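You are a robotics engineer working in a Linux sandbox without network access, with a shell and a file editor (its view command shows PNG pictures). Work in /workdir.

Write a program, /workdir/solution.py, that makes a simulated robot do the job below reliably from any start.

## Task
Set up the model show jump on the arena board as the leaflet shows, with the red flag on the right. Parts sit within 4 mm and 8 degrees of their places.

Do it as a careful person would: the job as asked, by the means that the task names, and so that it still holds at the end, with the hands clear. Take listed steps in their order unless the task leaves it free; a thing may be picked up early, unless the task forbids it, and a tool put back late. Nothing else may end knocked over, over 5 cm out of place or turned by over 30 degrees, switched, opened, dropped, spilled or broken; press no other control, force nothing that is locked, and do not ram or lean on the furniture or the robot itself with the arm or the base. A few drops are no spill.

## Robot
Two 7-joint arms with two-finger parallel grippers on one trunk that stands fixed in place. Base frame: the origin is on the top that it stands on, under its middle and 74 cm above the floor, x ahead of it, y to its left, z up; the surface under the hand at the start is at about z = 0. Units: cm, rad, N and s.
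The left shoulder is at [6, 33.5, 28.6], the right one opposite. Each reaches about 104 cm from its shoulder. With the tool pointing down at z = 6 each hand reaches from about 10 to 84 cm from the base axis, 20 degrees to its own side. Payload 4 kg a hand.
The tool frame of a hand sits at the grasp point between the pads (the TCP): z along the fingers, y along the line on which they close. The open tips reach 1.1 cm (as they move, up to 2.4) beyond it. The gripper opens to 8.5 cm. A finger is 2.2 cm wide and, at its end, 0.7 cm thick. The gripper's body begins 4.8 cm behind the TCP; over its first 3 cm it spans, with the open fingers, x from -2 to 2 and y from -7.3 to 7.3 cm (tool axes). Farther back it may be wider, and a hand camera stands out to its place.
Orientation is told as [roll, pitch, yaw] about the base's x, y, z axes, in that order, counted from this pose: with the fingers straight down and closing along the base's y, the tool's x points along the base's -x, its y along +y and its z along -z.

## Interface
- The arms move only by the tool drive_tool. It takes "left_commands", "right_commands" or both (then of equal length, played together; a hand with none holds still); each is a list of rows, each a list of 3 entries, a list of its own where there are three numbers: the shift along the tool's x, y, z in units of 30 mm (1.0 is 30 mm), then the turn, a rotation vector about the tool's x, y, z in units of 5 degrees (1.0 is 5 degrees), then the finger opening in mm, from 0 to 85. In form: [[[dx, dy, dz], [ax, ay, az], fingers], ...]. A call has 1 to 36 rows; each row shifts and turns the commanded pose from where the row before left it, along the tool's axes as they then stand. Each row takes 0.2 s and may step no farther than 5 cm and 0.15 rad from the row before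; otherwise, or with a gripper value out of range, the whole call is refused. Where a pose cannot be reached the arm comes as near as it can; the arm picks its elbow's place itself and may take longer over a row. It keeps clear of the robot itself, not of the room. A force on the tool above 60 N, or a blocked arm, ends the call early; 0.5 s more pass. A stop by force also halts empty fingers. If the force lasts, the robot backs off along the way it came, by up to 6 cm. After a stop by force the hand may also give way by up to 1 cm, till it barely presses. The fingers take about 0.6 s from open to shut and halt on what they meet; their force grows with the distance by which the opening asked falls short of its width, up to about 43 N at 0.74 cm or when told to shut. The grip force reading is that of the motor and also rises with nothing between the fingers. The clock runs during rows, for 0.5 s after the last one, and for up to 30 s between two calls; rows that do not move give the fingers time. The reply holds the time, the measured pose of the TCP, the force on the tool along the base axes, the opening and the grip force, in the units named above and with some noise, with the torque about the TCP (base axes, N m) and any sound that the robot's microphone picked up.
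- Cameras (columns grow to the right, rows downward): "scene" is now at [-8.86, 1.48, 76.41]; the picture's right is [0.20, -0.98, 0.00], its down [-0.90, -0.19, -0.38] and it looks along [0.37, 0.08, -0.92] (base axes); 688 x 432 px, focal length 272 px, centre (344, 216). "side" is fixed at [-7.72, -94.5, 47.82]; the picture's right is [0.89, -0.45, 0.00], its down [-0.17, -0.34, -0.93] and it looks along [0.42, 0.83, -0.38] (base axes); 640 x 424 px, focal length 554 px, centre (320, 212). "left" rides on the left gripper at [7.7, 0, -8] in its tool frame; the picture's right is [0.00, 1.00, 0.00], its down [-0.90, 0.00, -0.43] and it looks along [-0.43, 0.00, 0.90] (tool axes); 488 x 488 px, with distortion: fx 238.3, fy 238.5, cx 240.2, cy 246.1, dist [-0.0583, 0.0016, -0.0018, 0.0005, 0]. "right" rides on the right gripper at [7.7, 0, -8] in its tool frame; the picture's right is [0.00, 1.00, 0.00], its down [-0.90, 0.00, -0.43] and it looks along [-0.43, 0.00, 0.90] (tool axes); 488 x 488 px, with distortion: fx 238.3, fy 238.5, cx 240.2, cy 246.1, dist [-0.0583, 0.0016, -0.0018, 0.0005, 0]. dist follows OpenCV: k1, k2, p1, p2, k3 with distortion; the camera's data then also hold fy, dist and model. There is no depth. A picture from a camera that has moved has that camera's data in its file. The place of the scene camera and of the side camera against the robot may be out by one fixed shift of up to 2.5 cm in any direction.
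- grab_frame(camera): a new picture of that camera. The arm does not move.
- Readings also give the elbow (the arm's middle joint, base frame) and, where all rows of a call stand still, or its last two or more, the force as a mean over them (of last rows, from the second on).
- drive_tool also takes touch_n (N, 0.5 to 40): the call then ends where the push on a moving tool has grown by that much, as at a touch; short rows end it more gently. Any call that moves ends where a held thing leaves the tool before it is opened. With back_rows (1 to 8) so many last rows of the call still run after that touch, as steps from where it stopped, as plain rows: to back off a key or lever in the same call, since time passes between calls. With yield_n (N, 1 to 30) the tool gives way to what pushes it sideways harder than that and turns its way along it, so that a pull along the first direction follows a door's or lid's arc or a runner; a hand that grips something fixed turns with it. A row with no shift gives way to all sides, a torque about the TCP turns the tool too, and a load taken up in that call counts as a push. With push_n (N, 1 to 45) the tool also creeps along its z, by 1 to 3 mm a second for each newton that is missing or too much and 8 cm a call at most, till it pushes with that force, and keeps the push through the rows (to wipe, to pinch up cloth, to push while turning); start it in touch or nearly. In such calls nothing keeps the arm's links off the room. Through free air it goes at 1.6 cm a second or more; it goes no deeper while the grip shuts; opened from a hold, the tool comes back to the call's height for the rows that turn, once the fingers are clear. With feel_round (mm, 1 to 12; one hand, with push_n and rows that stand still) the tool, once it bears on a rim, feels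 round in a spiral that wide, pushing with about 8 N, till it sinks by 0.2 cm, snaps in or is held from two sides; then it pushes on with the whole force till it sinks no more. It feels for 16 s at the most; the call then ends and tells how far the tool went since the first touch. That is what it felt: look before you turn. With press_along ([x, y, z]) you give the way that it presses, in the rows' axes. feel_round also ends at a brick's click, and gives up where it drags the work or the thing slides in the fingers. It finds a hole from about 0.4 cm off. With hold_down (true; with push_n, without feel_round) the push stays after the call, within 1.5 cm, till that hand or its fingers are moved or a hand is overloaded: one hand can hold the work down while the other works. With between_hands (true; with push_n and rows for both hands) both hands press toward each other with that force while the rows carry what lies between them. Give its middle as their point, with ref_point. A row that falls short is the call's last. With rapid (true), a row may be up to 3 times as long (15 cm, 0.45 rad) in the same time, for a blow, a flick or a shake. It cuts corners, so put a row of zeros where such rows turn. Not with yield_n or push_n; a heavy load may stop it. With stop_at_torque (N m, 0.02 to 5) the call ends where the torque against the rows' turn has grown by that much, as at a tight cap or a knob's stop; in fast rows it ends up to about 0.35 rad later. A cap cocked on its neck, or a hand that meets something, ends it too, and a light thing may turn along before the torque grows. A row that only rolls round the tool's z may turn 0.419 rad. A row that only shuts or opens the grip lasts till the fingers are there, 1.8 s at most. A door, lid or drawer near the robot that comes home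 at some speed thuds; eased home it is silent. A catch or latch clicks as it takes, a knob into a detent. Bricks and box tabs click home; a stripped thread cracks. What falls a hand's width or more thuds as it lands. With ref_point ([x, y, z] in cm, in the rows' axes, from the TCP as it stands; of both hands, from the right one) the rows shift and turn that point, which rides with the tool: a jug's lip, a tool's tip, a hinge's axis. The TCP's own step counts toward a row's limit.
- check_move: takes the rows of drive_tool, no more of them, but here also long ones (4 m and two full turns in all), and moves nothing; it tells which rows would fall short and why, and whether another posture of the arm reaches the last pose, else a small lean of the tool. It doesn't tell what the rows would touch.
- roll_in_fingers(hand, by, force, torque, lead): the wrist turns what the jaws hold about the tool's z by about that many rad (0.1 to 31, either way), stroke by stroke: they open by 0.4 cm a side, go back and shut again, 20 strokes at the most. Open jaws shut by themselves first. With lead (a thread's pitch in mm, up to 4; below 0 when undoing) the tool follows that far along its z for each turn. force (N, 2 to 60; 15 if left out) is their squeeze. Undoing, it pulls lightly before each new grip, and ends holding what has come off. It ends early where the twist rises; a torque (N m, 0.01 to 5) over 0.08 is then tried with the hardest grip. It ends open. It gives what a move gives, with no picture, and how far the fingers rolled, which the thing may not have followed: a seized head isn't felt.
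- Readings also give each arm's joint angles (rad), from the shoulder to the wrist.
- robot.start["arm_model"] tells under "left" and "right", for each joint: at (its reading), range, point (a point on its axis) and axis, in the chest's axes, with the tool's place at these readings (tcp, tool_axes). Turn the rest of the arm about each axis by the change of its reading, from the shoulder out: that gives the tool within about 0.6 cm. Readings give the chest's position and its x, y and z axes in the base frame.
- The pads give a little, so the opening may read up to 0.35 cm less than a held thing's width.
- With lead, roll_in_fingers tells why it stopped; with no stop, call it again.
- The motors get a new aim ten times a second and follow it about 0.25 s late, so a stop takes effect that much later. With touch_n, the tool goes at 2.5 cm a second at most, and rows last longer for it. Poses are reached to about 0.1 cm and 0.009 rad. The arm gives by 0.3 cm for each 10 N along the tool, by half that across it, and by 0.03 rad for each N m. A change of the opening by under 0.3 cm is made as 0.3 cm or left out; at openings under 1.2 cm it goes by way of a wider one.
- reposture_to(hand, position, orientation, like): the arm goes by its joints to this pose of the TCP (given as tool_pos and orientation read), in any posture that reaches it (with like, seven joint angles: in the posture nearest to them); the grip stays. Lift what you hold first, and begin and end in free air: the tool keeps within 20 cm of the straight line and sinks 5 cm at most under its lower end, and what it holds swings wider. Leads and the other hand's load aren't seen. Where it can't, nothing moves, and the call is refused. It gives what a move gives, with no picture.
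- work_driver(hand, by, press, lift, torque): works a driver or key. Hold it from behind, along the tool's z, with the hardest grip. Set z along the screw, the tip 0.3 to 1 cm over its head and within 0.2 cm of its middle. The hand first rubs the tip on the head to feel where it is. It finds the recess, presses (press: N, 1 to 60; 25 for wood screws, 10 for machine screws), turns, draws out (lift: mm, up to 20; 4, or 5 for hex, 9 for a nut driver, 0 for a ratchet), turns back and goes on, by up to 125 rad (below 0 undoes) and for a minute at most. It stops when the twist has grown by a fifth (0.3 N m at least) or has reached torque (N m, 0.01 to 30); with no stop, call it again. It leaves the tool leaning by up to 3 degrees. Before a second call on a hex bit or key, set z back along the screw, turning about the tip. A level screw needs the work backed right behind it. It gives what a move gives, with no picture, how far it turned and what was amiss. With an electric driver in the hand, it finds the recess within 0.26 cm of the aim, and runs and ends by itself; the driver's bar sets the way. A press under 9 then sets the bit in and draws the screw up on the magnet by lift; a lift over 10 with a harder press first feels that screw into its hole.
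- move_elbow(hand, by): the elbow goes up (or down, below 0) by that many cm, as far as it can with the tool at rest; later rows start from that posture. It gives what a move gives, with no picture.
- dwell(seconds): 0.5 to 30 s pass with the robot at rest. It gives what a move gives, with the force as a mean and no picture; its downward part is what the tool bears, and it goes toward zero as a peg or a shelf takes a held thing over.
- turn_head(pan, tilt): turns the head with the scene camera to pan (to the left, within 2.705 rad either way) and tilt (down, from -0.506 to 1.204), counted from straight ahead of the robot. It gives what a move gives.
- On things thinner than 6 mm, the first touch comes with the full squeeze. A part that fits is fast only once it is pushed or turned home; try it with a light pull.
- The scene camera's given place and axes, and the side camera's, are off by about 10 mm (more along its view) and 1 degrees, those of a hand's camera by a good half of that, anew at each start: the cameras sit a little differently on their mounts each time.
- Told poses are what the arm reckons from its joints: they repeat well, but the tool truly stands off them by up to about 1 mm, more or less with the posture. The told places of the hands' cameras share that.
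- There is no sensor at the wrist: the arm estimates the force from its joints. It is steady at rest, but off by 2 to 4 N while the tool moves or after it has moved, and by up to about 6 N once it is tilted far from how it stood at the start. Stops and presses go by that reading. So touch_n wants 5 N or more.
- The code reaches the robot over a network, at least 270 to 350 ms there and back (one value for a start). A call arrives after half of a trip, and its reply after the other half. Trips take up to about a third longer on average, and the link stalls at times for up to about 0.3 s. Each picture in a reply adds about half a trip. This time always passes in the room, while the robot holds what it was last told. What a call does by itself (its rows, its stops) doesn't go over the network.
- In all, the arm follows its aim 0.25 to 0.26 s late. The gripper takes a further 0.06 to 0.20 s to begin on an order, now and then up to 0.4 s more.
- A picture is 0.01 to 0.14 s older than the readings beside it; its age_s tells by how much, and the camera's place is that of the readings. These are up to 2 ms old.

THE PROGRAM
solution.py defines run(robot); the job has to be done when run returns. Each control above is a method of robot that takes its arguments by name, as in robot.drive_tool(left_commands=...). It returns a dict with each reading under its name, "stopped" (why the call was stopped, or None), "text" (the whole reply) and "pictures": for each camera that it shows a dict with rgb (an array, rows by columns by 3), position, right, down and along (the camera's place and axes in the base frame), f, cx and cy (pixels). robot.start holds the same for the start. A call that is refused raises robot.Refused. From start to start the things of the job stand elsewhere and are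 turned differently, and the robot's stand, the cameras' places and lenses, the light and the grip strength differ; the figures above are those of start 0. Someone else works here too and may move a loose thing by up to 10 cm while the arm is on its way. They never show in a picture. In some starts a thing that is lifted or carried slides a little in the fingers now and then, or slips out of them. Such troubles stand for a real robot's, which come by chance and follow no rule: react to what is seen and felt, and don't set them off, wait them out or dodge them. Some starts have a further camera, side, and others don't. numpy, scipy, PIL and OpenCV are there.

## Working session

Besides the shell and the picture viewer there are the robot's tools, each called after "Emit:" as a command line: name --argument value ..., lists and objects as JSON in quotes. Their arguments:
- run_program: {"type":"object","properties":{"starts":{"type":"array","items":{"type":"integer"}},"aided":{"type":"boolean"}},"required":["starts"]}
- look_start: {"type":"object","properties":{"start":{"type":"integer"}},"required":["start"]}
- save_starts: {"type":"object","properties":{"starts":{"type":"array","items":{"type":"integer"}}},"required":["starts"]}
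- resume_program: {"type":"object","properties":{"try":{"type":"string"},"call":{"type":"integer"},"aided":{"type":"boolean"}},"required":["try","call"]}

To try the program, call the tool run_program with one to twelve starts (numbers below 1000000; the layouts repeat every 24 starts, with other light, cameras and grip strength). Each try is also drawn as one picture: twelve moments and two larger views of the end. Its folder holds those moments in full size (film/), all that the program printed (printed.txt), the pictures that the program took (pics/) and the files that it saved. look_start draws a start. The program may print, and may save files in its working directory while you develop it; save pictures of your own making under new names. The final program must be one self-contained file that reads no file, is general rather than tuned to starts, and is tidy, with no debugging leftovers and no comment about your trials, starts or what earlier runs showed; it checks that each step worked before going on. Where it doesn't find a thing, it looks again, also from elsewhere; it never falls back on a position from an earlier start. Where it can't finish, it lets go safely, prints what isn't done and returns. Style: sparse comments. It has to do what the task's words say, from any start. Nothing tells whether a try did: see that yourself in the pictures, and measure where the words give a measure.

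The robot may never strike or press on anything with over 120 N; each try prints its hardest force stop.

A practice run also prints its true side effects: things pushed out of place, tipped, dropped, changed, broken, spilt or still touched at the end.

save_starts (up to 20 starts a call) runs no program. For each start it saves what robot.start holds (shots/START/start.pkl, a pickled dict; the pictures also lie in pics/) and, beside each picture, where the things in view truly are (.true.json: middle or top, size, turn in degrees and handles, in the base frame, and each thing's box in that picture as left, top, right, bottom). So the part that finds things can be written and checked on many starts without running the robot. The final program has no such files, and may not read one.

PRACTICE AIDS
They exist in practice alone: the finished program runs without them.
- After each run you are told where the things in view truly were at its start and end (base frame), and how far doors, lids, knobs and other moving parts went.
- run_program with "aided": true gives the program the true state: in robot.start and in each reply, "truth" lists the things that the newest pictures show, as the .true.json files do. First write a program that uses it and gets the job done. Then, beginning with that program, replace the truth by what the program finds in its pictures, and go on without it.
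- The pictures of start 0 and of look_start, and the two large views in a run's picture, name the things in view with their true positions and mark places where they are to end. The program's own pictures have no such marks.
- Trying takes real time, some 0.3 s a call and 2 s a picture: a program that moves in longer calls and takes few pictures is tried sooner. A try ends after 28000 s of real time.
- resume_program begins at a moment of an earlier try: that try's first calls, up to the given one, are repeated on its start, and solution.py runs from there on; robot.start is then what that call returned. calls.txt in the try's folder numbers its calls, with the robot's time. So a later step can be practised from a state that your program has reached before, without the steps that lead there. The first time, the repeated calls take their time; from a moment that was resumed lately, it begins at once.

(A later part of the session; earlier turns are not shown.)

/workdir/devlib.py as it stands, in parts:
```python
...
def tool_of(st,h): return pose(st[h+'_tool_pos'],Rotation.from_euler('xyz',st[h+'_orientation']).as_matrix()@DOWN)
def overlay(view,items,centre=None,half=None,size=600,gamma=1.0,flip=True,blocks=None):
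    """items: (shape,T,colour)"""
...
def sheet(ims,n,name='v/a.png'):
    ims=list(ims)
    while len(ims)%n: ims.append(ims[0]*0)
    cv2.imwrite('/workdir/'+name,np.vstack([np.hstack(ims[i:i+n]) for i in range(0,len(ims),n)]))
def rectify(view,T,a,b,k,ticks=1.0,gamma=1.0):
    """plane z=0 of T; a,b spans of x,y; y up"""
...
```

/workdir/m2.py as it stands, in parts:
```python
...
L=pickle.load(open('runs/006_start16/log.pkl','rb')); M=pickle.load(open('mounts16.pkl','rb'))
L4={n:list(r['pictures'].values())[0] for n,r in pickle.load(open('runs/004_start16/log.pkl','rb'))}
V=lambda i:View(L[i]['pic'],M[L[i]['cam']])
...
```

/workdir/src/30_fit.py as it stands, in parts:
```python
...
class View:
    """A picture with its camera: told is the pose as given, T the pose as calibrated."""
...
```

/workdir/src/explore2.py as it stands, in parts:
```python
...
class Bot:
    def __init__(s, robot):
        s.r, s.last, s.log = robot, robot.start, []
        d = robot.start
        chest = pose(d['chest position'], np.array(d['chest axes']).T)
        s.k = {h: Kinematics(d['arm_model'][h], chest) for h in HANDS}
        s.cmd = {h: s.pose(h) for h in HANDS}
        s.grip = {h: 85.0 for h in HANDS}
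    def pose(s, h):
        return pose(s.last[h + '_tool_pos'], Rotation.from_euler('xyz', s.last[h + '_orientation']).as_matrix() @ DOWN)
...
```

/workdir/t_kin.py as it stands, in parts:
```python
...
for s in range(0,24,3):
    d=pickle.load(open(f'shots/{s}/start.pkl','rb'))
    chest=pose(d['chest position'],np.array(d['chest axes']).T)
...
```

```bash
cd /workdir && cat > v8.py <<'E'
from devlib import *
L=pickle.load(open('runs/008_start16/log.pkl','rb'))
ims=[]
for e in L:
    im=e['pic']['rgb'][::-1,::-1,::-1].copy() if e['cam']!='scene' else e['pic']['rgb'][...,::-1].copy()
    im=cv2.resize(im,(488,488))
    cv2.putText(im,e['name'],(5,20),0,.7,(0,0,255),2)
    ims.append(im)
sheet(ims[:8],4,'v/a.png'); sheet(ims[8:],4,'v/b.png')
E
python3 v8.py; cat runs/008_start16/printed.txt | cut -c1-220 | head -80
```

```text
repost left [46.9 24.  26. ] dt 4.7 err [-0.03 -0.02 -0.05] [-0.18  0.22 -0.1 ] [ 0.17  0.31 -0.05  1.64  0.01  1.19  1.31] dq 0.052 
line left [46.9 24.  20. ] dt 1.7 err [-0.04  0.04  0.  ] [-0.17 -0.12 -0.21] [ 0.17  0.37 -0.06  1.76  0.02  1.    1.31]  
line left [46.9 24.  11.6] dt 2.1 err [ 0.03 -0.03 -0.07] [-0.11 -0.   -0.21] [ 0.2   0.51 -0.02  1.88  0.01  0.75  1.31]  
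line left [46.9 24.  11.6] dt 1.5 err [-0.02  0.    0.01] [-0.17 -0.12 -0.21] [ 0.2   0.5  -0.02  1.88  0.01  0.75  1.32]  
   grip [46.88, 24.0, 11.61] F [0.9, 0.5, 0.6] T [-0.03, 0.05, 0.02] 1.4 31.9 [] head pan, tilt: [0.003, 1.066]
line left [46.9 24.  16.6] dt 1.3 err [-0.03  0.05  0.05] [-0.23 -0.12 -0.1 ] [ 0.19  0.42 -0.03  1.82  0.01  0.9   1.32]  
   lift [46.87, 24.05, 16.65] F [0.6, -0.7, -1.1] T [0.06, 0.06, -0.01] 1.4 32.0 [] head pan, tilt: [0.003, 1.066]
   truth [('short standard', [46.5, 35.2, 6.6], -88.0, 0), ('short standard', [46.9, 24.1, 11.6], -88.0, 0)]
line left [38.  2. 22.] dt 3.1 err [ 0.02 -0.07 -0.02] [-0.11 -0.12 -0.1 ] [ 0.68  0.41 -0.13  1.64  0.06  1.1   0.72]  
repost right [38.  -3.7 21.6] dt 9.9 err [-0.06 -0.01 -0.01] [-0.1   0.09 -0.13] [ 0.07  0.47 -0.01  2.25 -1.4   1.05 -0.49] dq 0.014 
line right [ 38.  -18.7  29.6] dt 2.5 err [0.   0.01 0.04] [-0.21  0.09 -0.24] [-0.24  0.31  0.16  2.09 -0.97  1.44 -0.67]  
repost right [ 40. -35.  30.] dt 7.5 err [ 0.04  0.03 -0.02] [ 0.    0.11 -0.18] [-0.11  0.1  -0.05  1.78  0.    1.26  1.62] dq 0.051 
line left [31.  15.5 16. ] dt 2.1 err [ 0.03  0.04 -0.07] [ 0.17 -0.11  0.18] [ 0.53  0.22 -0.09  2.17  0.03  0.76  0.92]  
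line left [31.  15.5 13.4] dt 1.0 err [ 0.03 -0.04 -0.08] [ 0.29 -0.11  0.18] [ 0.54  0.28 -0.09  2.21  0.05  0.66  0.91]  
line left [31.  15.5 11.2] dt 3.8 err [ 0.02 -0.06  0.48] [ 0.17 -0.11  0.18] [ 0.54  0.32 -0.09  2.23  0.06  0.6   0.9 ]  stopped in row 12 (left hand): the force on the tool changed by as much as was asked; the command
   down [31.02, 15.44, 11.68] F [0.7, 0.9, 2.7] T [-0.17, -0.05, 0.1] 1.4 31.6 [] stopped in row 12 (left hand): the force on the tool changed by as much as was asked; the commanded 
   truth [('short standard', [46.5, 35.2, 6.6], -88.0, 0), ('short standard', [31.0, 15.5, 6.7], -90.0, 0)]
   truth [('arena board', [31.0, 2.0, 0.9], -90.0, 0)]
line left [31.  15.5 11.8] dt 1.6 err [ 0.02 -0.05 -0.04] [ 0.17 -0.11  0.18] [ 0.54  0.31 -0.09  2.23  0.06  0.6   0.9 ]  
   relieved [31.02, 15.45, 11.79] F [0.7, 1.4, 0.7] T [-0.27, -0.09, 0.07] 1.4 32.1 [] head pan, tilt: [0.003, 1.066]
   truth [('arena board', [31.0, 2.0, 0.9], -90.0, 0)]
line left [31.  15.5 11.8] dt 1.9 err [ 0.04 -0.06  0.05] [ 0.17 -0.11  0.18] [ 0.54  0.31 -0.09  2.23  0.06  0.61  0.9 ]  
line left [31.  15.5 19.8] dt 1.5 err [ 0.04 -0.04  0.06] [0.   0.   0.13] [ 0.51  0.14 -0.11  2.09  0.02  0.91  0.94]  
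   truth [('short standard', [46.5, 35.2, 6.6], -88.0, 0), ('short standard', [31.0, 15.5, 6.7], -90.0, 0)]
repost left [30. 50. 30.] dt 5.1 err [ 0.    0.03 -0.01] [ 0.23 -0.11  0.13] [-0.35 -0.02  0.26  1.91  0.01  1.25  2.18] dq 0.268 
repost right [ 31.5 -33.7  18. ] dt 5.4 err [0.03 0.   0.  ] [-0.13  0.22  0.22] [-0.01  0.07  0.02  2.26  0.    0.82  0.1 ] dq 0.023 
line right [ 31.5 -33.7   9. ] dt 1.6 err [-0.07 -0.01  0.01] [-0.13  0.28  0.22] [-0.02  0.31  0.02  2.41 -0.01  0.42  0.12]  
line right [ 31.5 -33.7   2.4] dt 1.9 err [-0.03  0.05 -0.05] [-0.02  0.23  0.22] [-0.03  0.55  0.01  2.48 -0.02  0.13  0.12]  
line right [ 31.5 -33.7   2.4] dt 1.7 err [-0.04  0.05  0.  ] [-0.02  0.23  0.22] [-0.02  0.54  0.01  2.48 -0.02  0.13  0.12]  
   grip [31.46, -33.65, 2.45] F [-1.0, 0.0, 1.8] T [-0.07, -0.18, 0.09] 4.28 31.8 [] head pan, tilt: [0.003, 1.066]
line right [ 31.5 -33.7   5.4] dt 1.0 err [-0.02  0.02  0.07] [-0.12  0.11  0.22] [-0.02  0.43  0.01  2.45 -0.02  0.26  0.12]  
   truth [('jump cup', [20.1, -19.8, 0.8], -61.0, 0), ('jump cup', [44.6, -5.9, 0.8], -56.0, 0), ('jump cup', [41.3, -37.2, 0.8], 103.0, 0), ('jump cup', [31.5, -33.7, 3.8], -86.0, 0)]
line right [ 31.5 -33.7  20. ] dt 2.3 err [-0.04 -0.03  0.03] [-0.13  0.22  0.22] [-0.01  0.02  0.02  2.22  0.    0.9   0.1 ]  
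line right [31.  14.4 20. ] dt 4.3 err [ 0.08  0.01 -0.07] [-0.17 -0.17  0.09] [ 0.93  0.64 -0.27  1.32  0.18  1.2  -1.22]  
line right [31.  14.4 15.6] dt 1.2 err [ 0.04 -0.05 -0.09] [-0.11 -0.17  0.09] [ 0.92  0.69 -0.29  1.4   0.21  1.08 -1.24]  
line right [31.  14.4 10. ] dt 6.9 err [0.07 0.   0.51] [-0.11 -0.17  0.09] [ 0.93  0.76 -0.27  1.45  0.23  0.96 -1.26]  stopped in row 28 (right hand): the force on the tool changed by as much as was asked; the commande
   down [31.07, 14.45, 10.56] F [0.1, -1.0, 2.0] T [0.13, 0.09, 0.2] 4.28 31.6 [] stopped in row 28 (right hand): the force on the tool changed by as much as was asked; the commanded
   truth [('jump cup', [20.1, -19.8, 0.8], -61.0, 0), ('jump cup', [44.6, -5.9, 0.8], -56.0, 0), ('jump cup', [41.3, -37.2, 0.8], 103.0, 0), ('jump cup', [31.0, 14.6, 8.9], -90.0, 0)]
   truth [('short standard', [46.5, 35.2, 6.6], -88.0, 0), ('short standard', [31.0, 15.6, 6.7], -90.0, 0)]
line right [31.  14.4 10.6] dt 2.0 err [0.07 0.01 0.  ] [-0.11 -0.17  0.09] [ 0.93  0.76 -0.27  1.45  0.23  0.96 -1.26]  
line right [31.  14.4 18.6] dt 1.4 err [0.06 0.01 0.01] [ 0.   -0.23  0.09] [ 0.92  0.66 -0.29  1.35  0.19  1.16 -1.23]  
   truth [('jump cup', [20.1, -19.8, 0.8], -61.0, 0), ('jump cup', [44.6, -5.9, 0.8], -56.0, 0), ('jump cup', [41.3, -37.2, 0.8], 103.0, 0), ('jump cup', [31.0, 14.5, 8.9], -90.0, 0)]
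line right [31.  14.4 24.6] dt 1.7 err [ 0.05 -0.07  0.1 ] [ 0.   -0.29  0.09] [ 0.92  0.6  -0.29  1.24  0.17  1.32 -1.21]  
repost right [ 43.  -11.1  24. ] dt 8.0 err [-0.02  0.02  0.02] [ 0.02 -0.11 -0.21] [ 0.49  0.35 -0.06  1.65  0.02  1.14  1.19] dq 0.058 
line right [ 43.  -11.1  10. ] dt 1.8 err [0.01 0.02 0.01] [ 0.02 -0.11 -0.21] [ 0.51  0.55 -0.04  1.86  0.03  0.73  1.18]  
line right [ 43.  -11.1   2.6] dt 1.9 err [ 0.03 -0.02 -0.03] [ 0.02 -0.11 -0.21] [ 0.51  0.7  -0.04  1.91  0.05  0.53  1.17]  
line right [ 43.  -11.1   2.6] dt 1.5 err [ 0.   -0.03 -0.02] [ 0.04 -0.23 -0.21] [ 0.51  0.7  -0.03  1.92  0.05  0.52  1.17]  
   grip [43.03, -11.16, 2.63] F [0.2, -1.2, 0.5] T [0.25, 0.04, 0.09] 2.09 31.8 [] head pan, tilt: [0.003, 1.066]
line right [ 43.  -11.1   5.6] dt 1.2 err [ 0.   -0.03 -0.01] [-0.07 -0.25 -0.21] [ 0.52  0.64 -0.02  1.9   0.02  0.6   1.19]  
   truth [('white flag', [43.2, -12.1, 6.0], -80.0, 0), ('red flag', [58.2, -29.8, 3.0], 46.0, 0)]
line right [ 43.  -11.1  27.6] dt 2.9 err [ 0.   -0.05  0.04] [-0.07 -0.25 -0.21] [ 0.49  0.32 -0.06  1.57  0.02  1.25  1.19]  
repost right [42. -4. 32.] dt 5.1 err [0.02 0.01 0.  ] [-0.21 -0.08  0.  ] [-0.04  0.4  -0.04  2.07 -1.34  1.28  2.44] dq 0.042 
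repost left [42.   2.5 39.3] dt 10.3 err [ 0.01 -0.02  0.03] [ 0.17 -0.17 -0.22] [ 0.09  0.23  0.02  1.91 -1.22  1.29 -1.07] dq 0.023 
```

View /workdir/v/a.png

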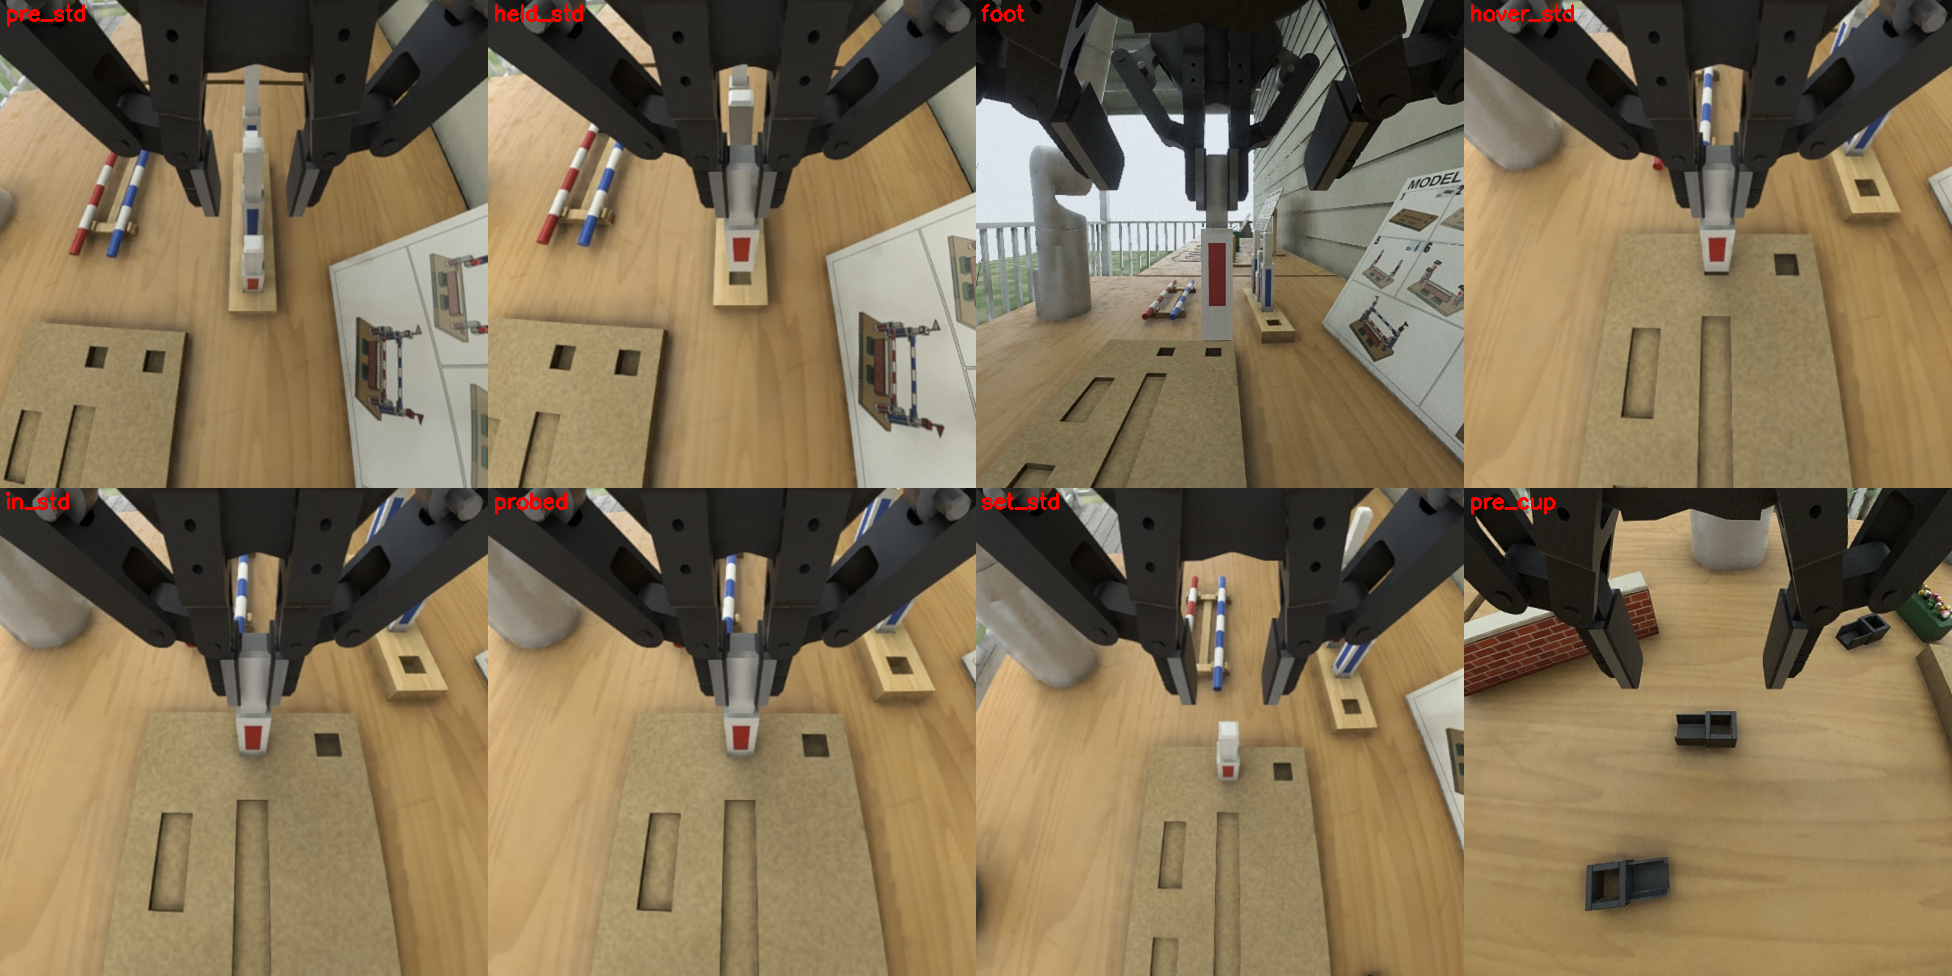

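View /workdir/v/b.png

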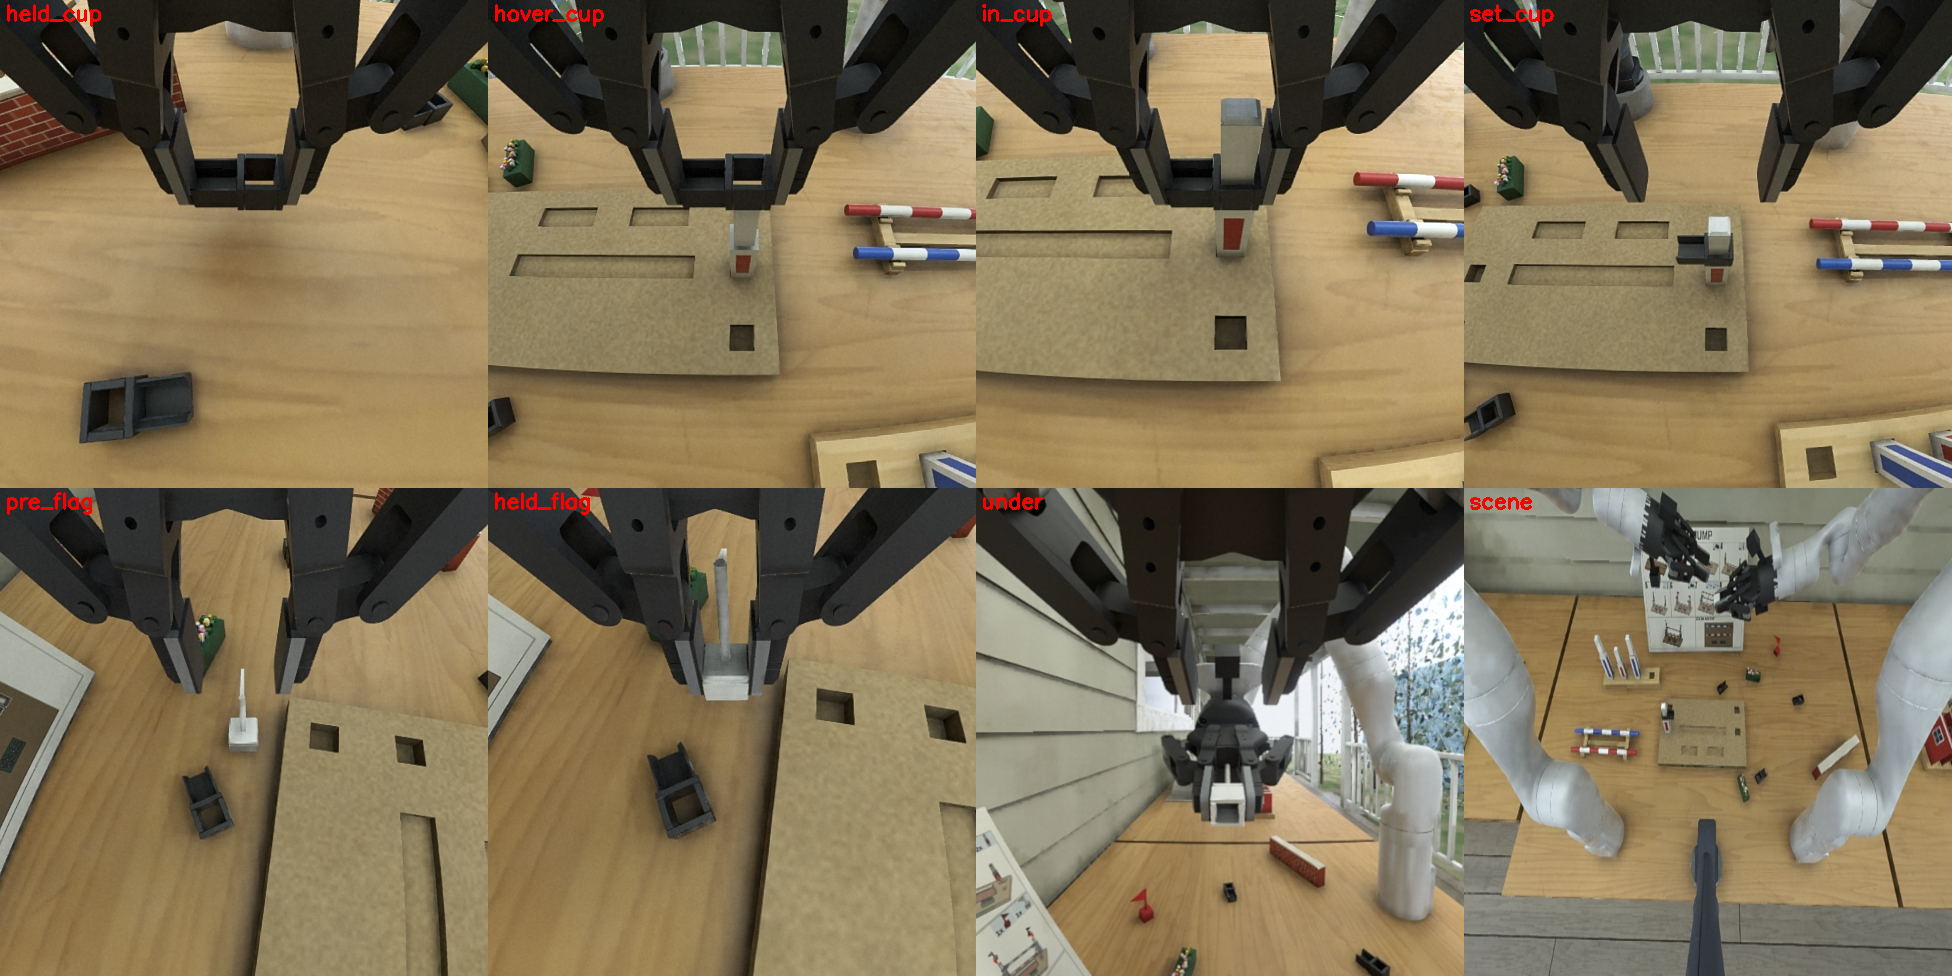

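```bash
cd /workdir && cat > v8b.py <<'E'
from devlib import *
L={e['name']:e for e in pickle.load(open('runs/008_start16/log.pkl','rb'))}
M=pickle.load(open('mounts16.pkl','rb'))
def V(n): e=L[n]; return View(e['pic'],M[e['cam']])
ims=[]
v=V('foot'); 
T=pose((38,1.0,10.9),np.column_stack([X,Z,-Y]))
a=rectify(v,T,(-3,3),(-1,5),100,ticks=1.0); ims.append(a)
e=L['under']; v=V('under'); R=tool_of(e['state'],'right')
T=R@pose((0,0,2.63))
ims.append(cv2.resize(rectify(v,T,(-2,2),(-2,2),150,ticks=0.5),(600,600)))
for n,c in (('hover_std',(235,235)),('held_flag',(250,320)),('hover_cup',(240,290)),('in_cup',(235,310))):
    v=V(n); ims.append(overlay(v,[],centre=np.array(c,float),half=70 if 'flag' not in n else 90,gamma=0.7))
sheet(ims,3)
E
python3 v8b.py
```

```text
(no output)
```

View /workdir/v/a.png

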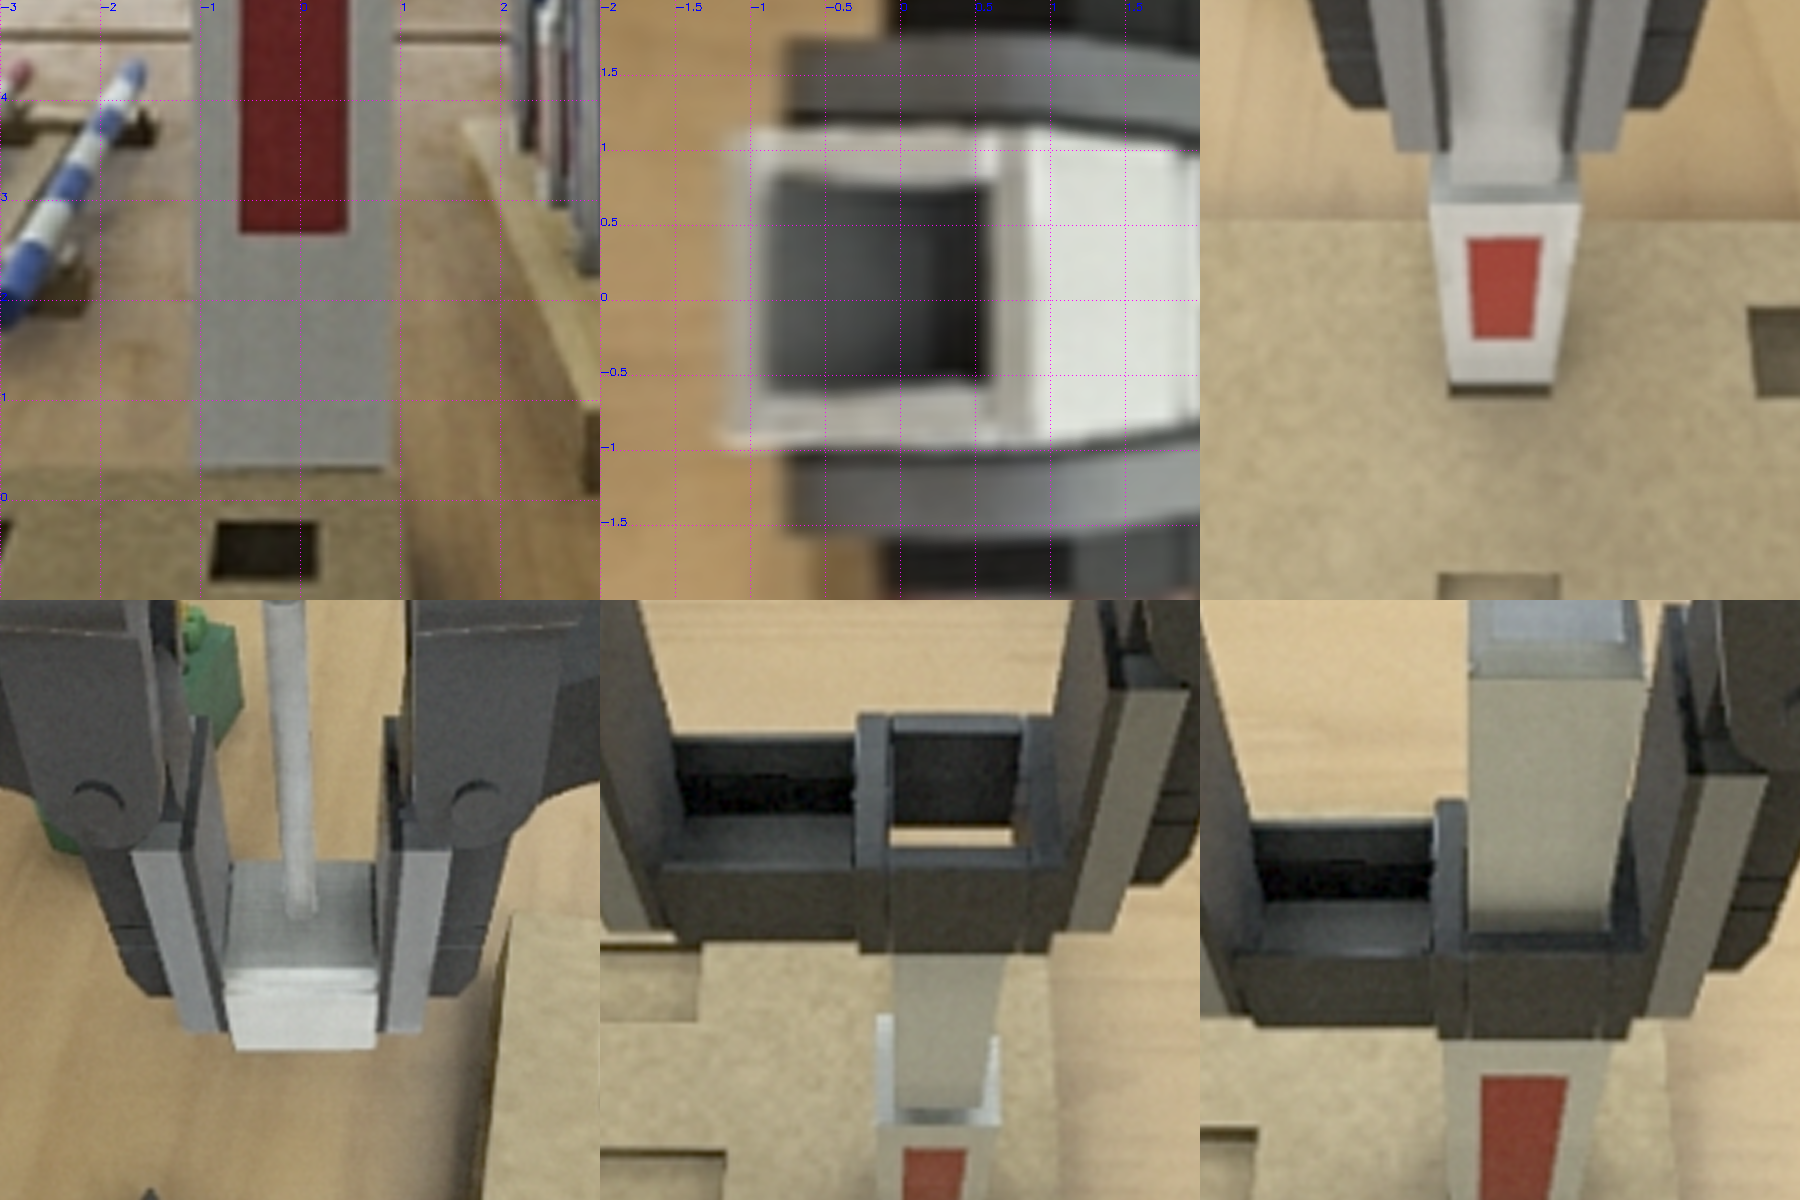

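```bash
cd /workdir
cat > v24.py <<'E'
from devlib import *
ims=[]
for s in range(24):
    d=pickle.load(open(f'shots/{s}/start.pkl','rb'))
    im=d['pictures']['scene']['rgb'][...,::-1].copy()
    cv2.putText(im,str(s),(5,25),0,.9,(0,0,255),2)
    ims.append(im)
sheet(ims[:12],3,'v/a.png'); sheet(ims[12:],3,'v/b.png')
print(d['arm_model']['left']['range'], d['arm_model']['right']['range'])
print([k for k in d])
E
python3 v24.py
```

```text
[[-3.05433, 3.05433], [-2.19911, 2.19911], [-3.05433, 3.05433], [0.03491, 2.53073], [-3.05433, 3.05433], [-2.04204, 2.04204], [-3.05433, 3.05433]] [[-3.05433, 3.05433], [-2.19911, 2.19911], [-3.05433, 3.05433], [0.03491, 2.53073], [-3.05433, 3.05433], [-2.04204, 2.04204], [-3.05433, 3.05433]]
['stopped', 'text', 'clock', 'left_tool_pos', 'left_orientation', 'left_contact_force', 'left_torque', 'left_grip_width', 'left_grasp_force', 'left_joint angles', 'left_elbow', 'right_tool_pos', 'right_orientation', 'right_contact_force', 'right_torque', 'right_grip_width', 'right_grasp_force', 'right_joint angles', 'right_elbow', 'chest position', 'chest axes', 'head pan, tilt', 'pictures', 'arm_model']
```

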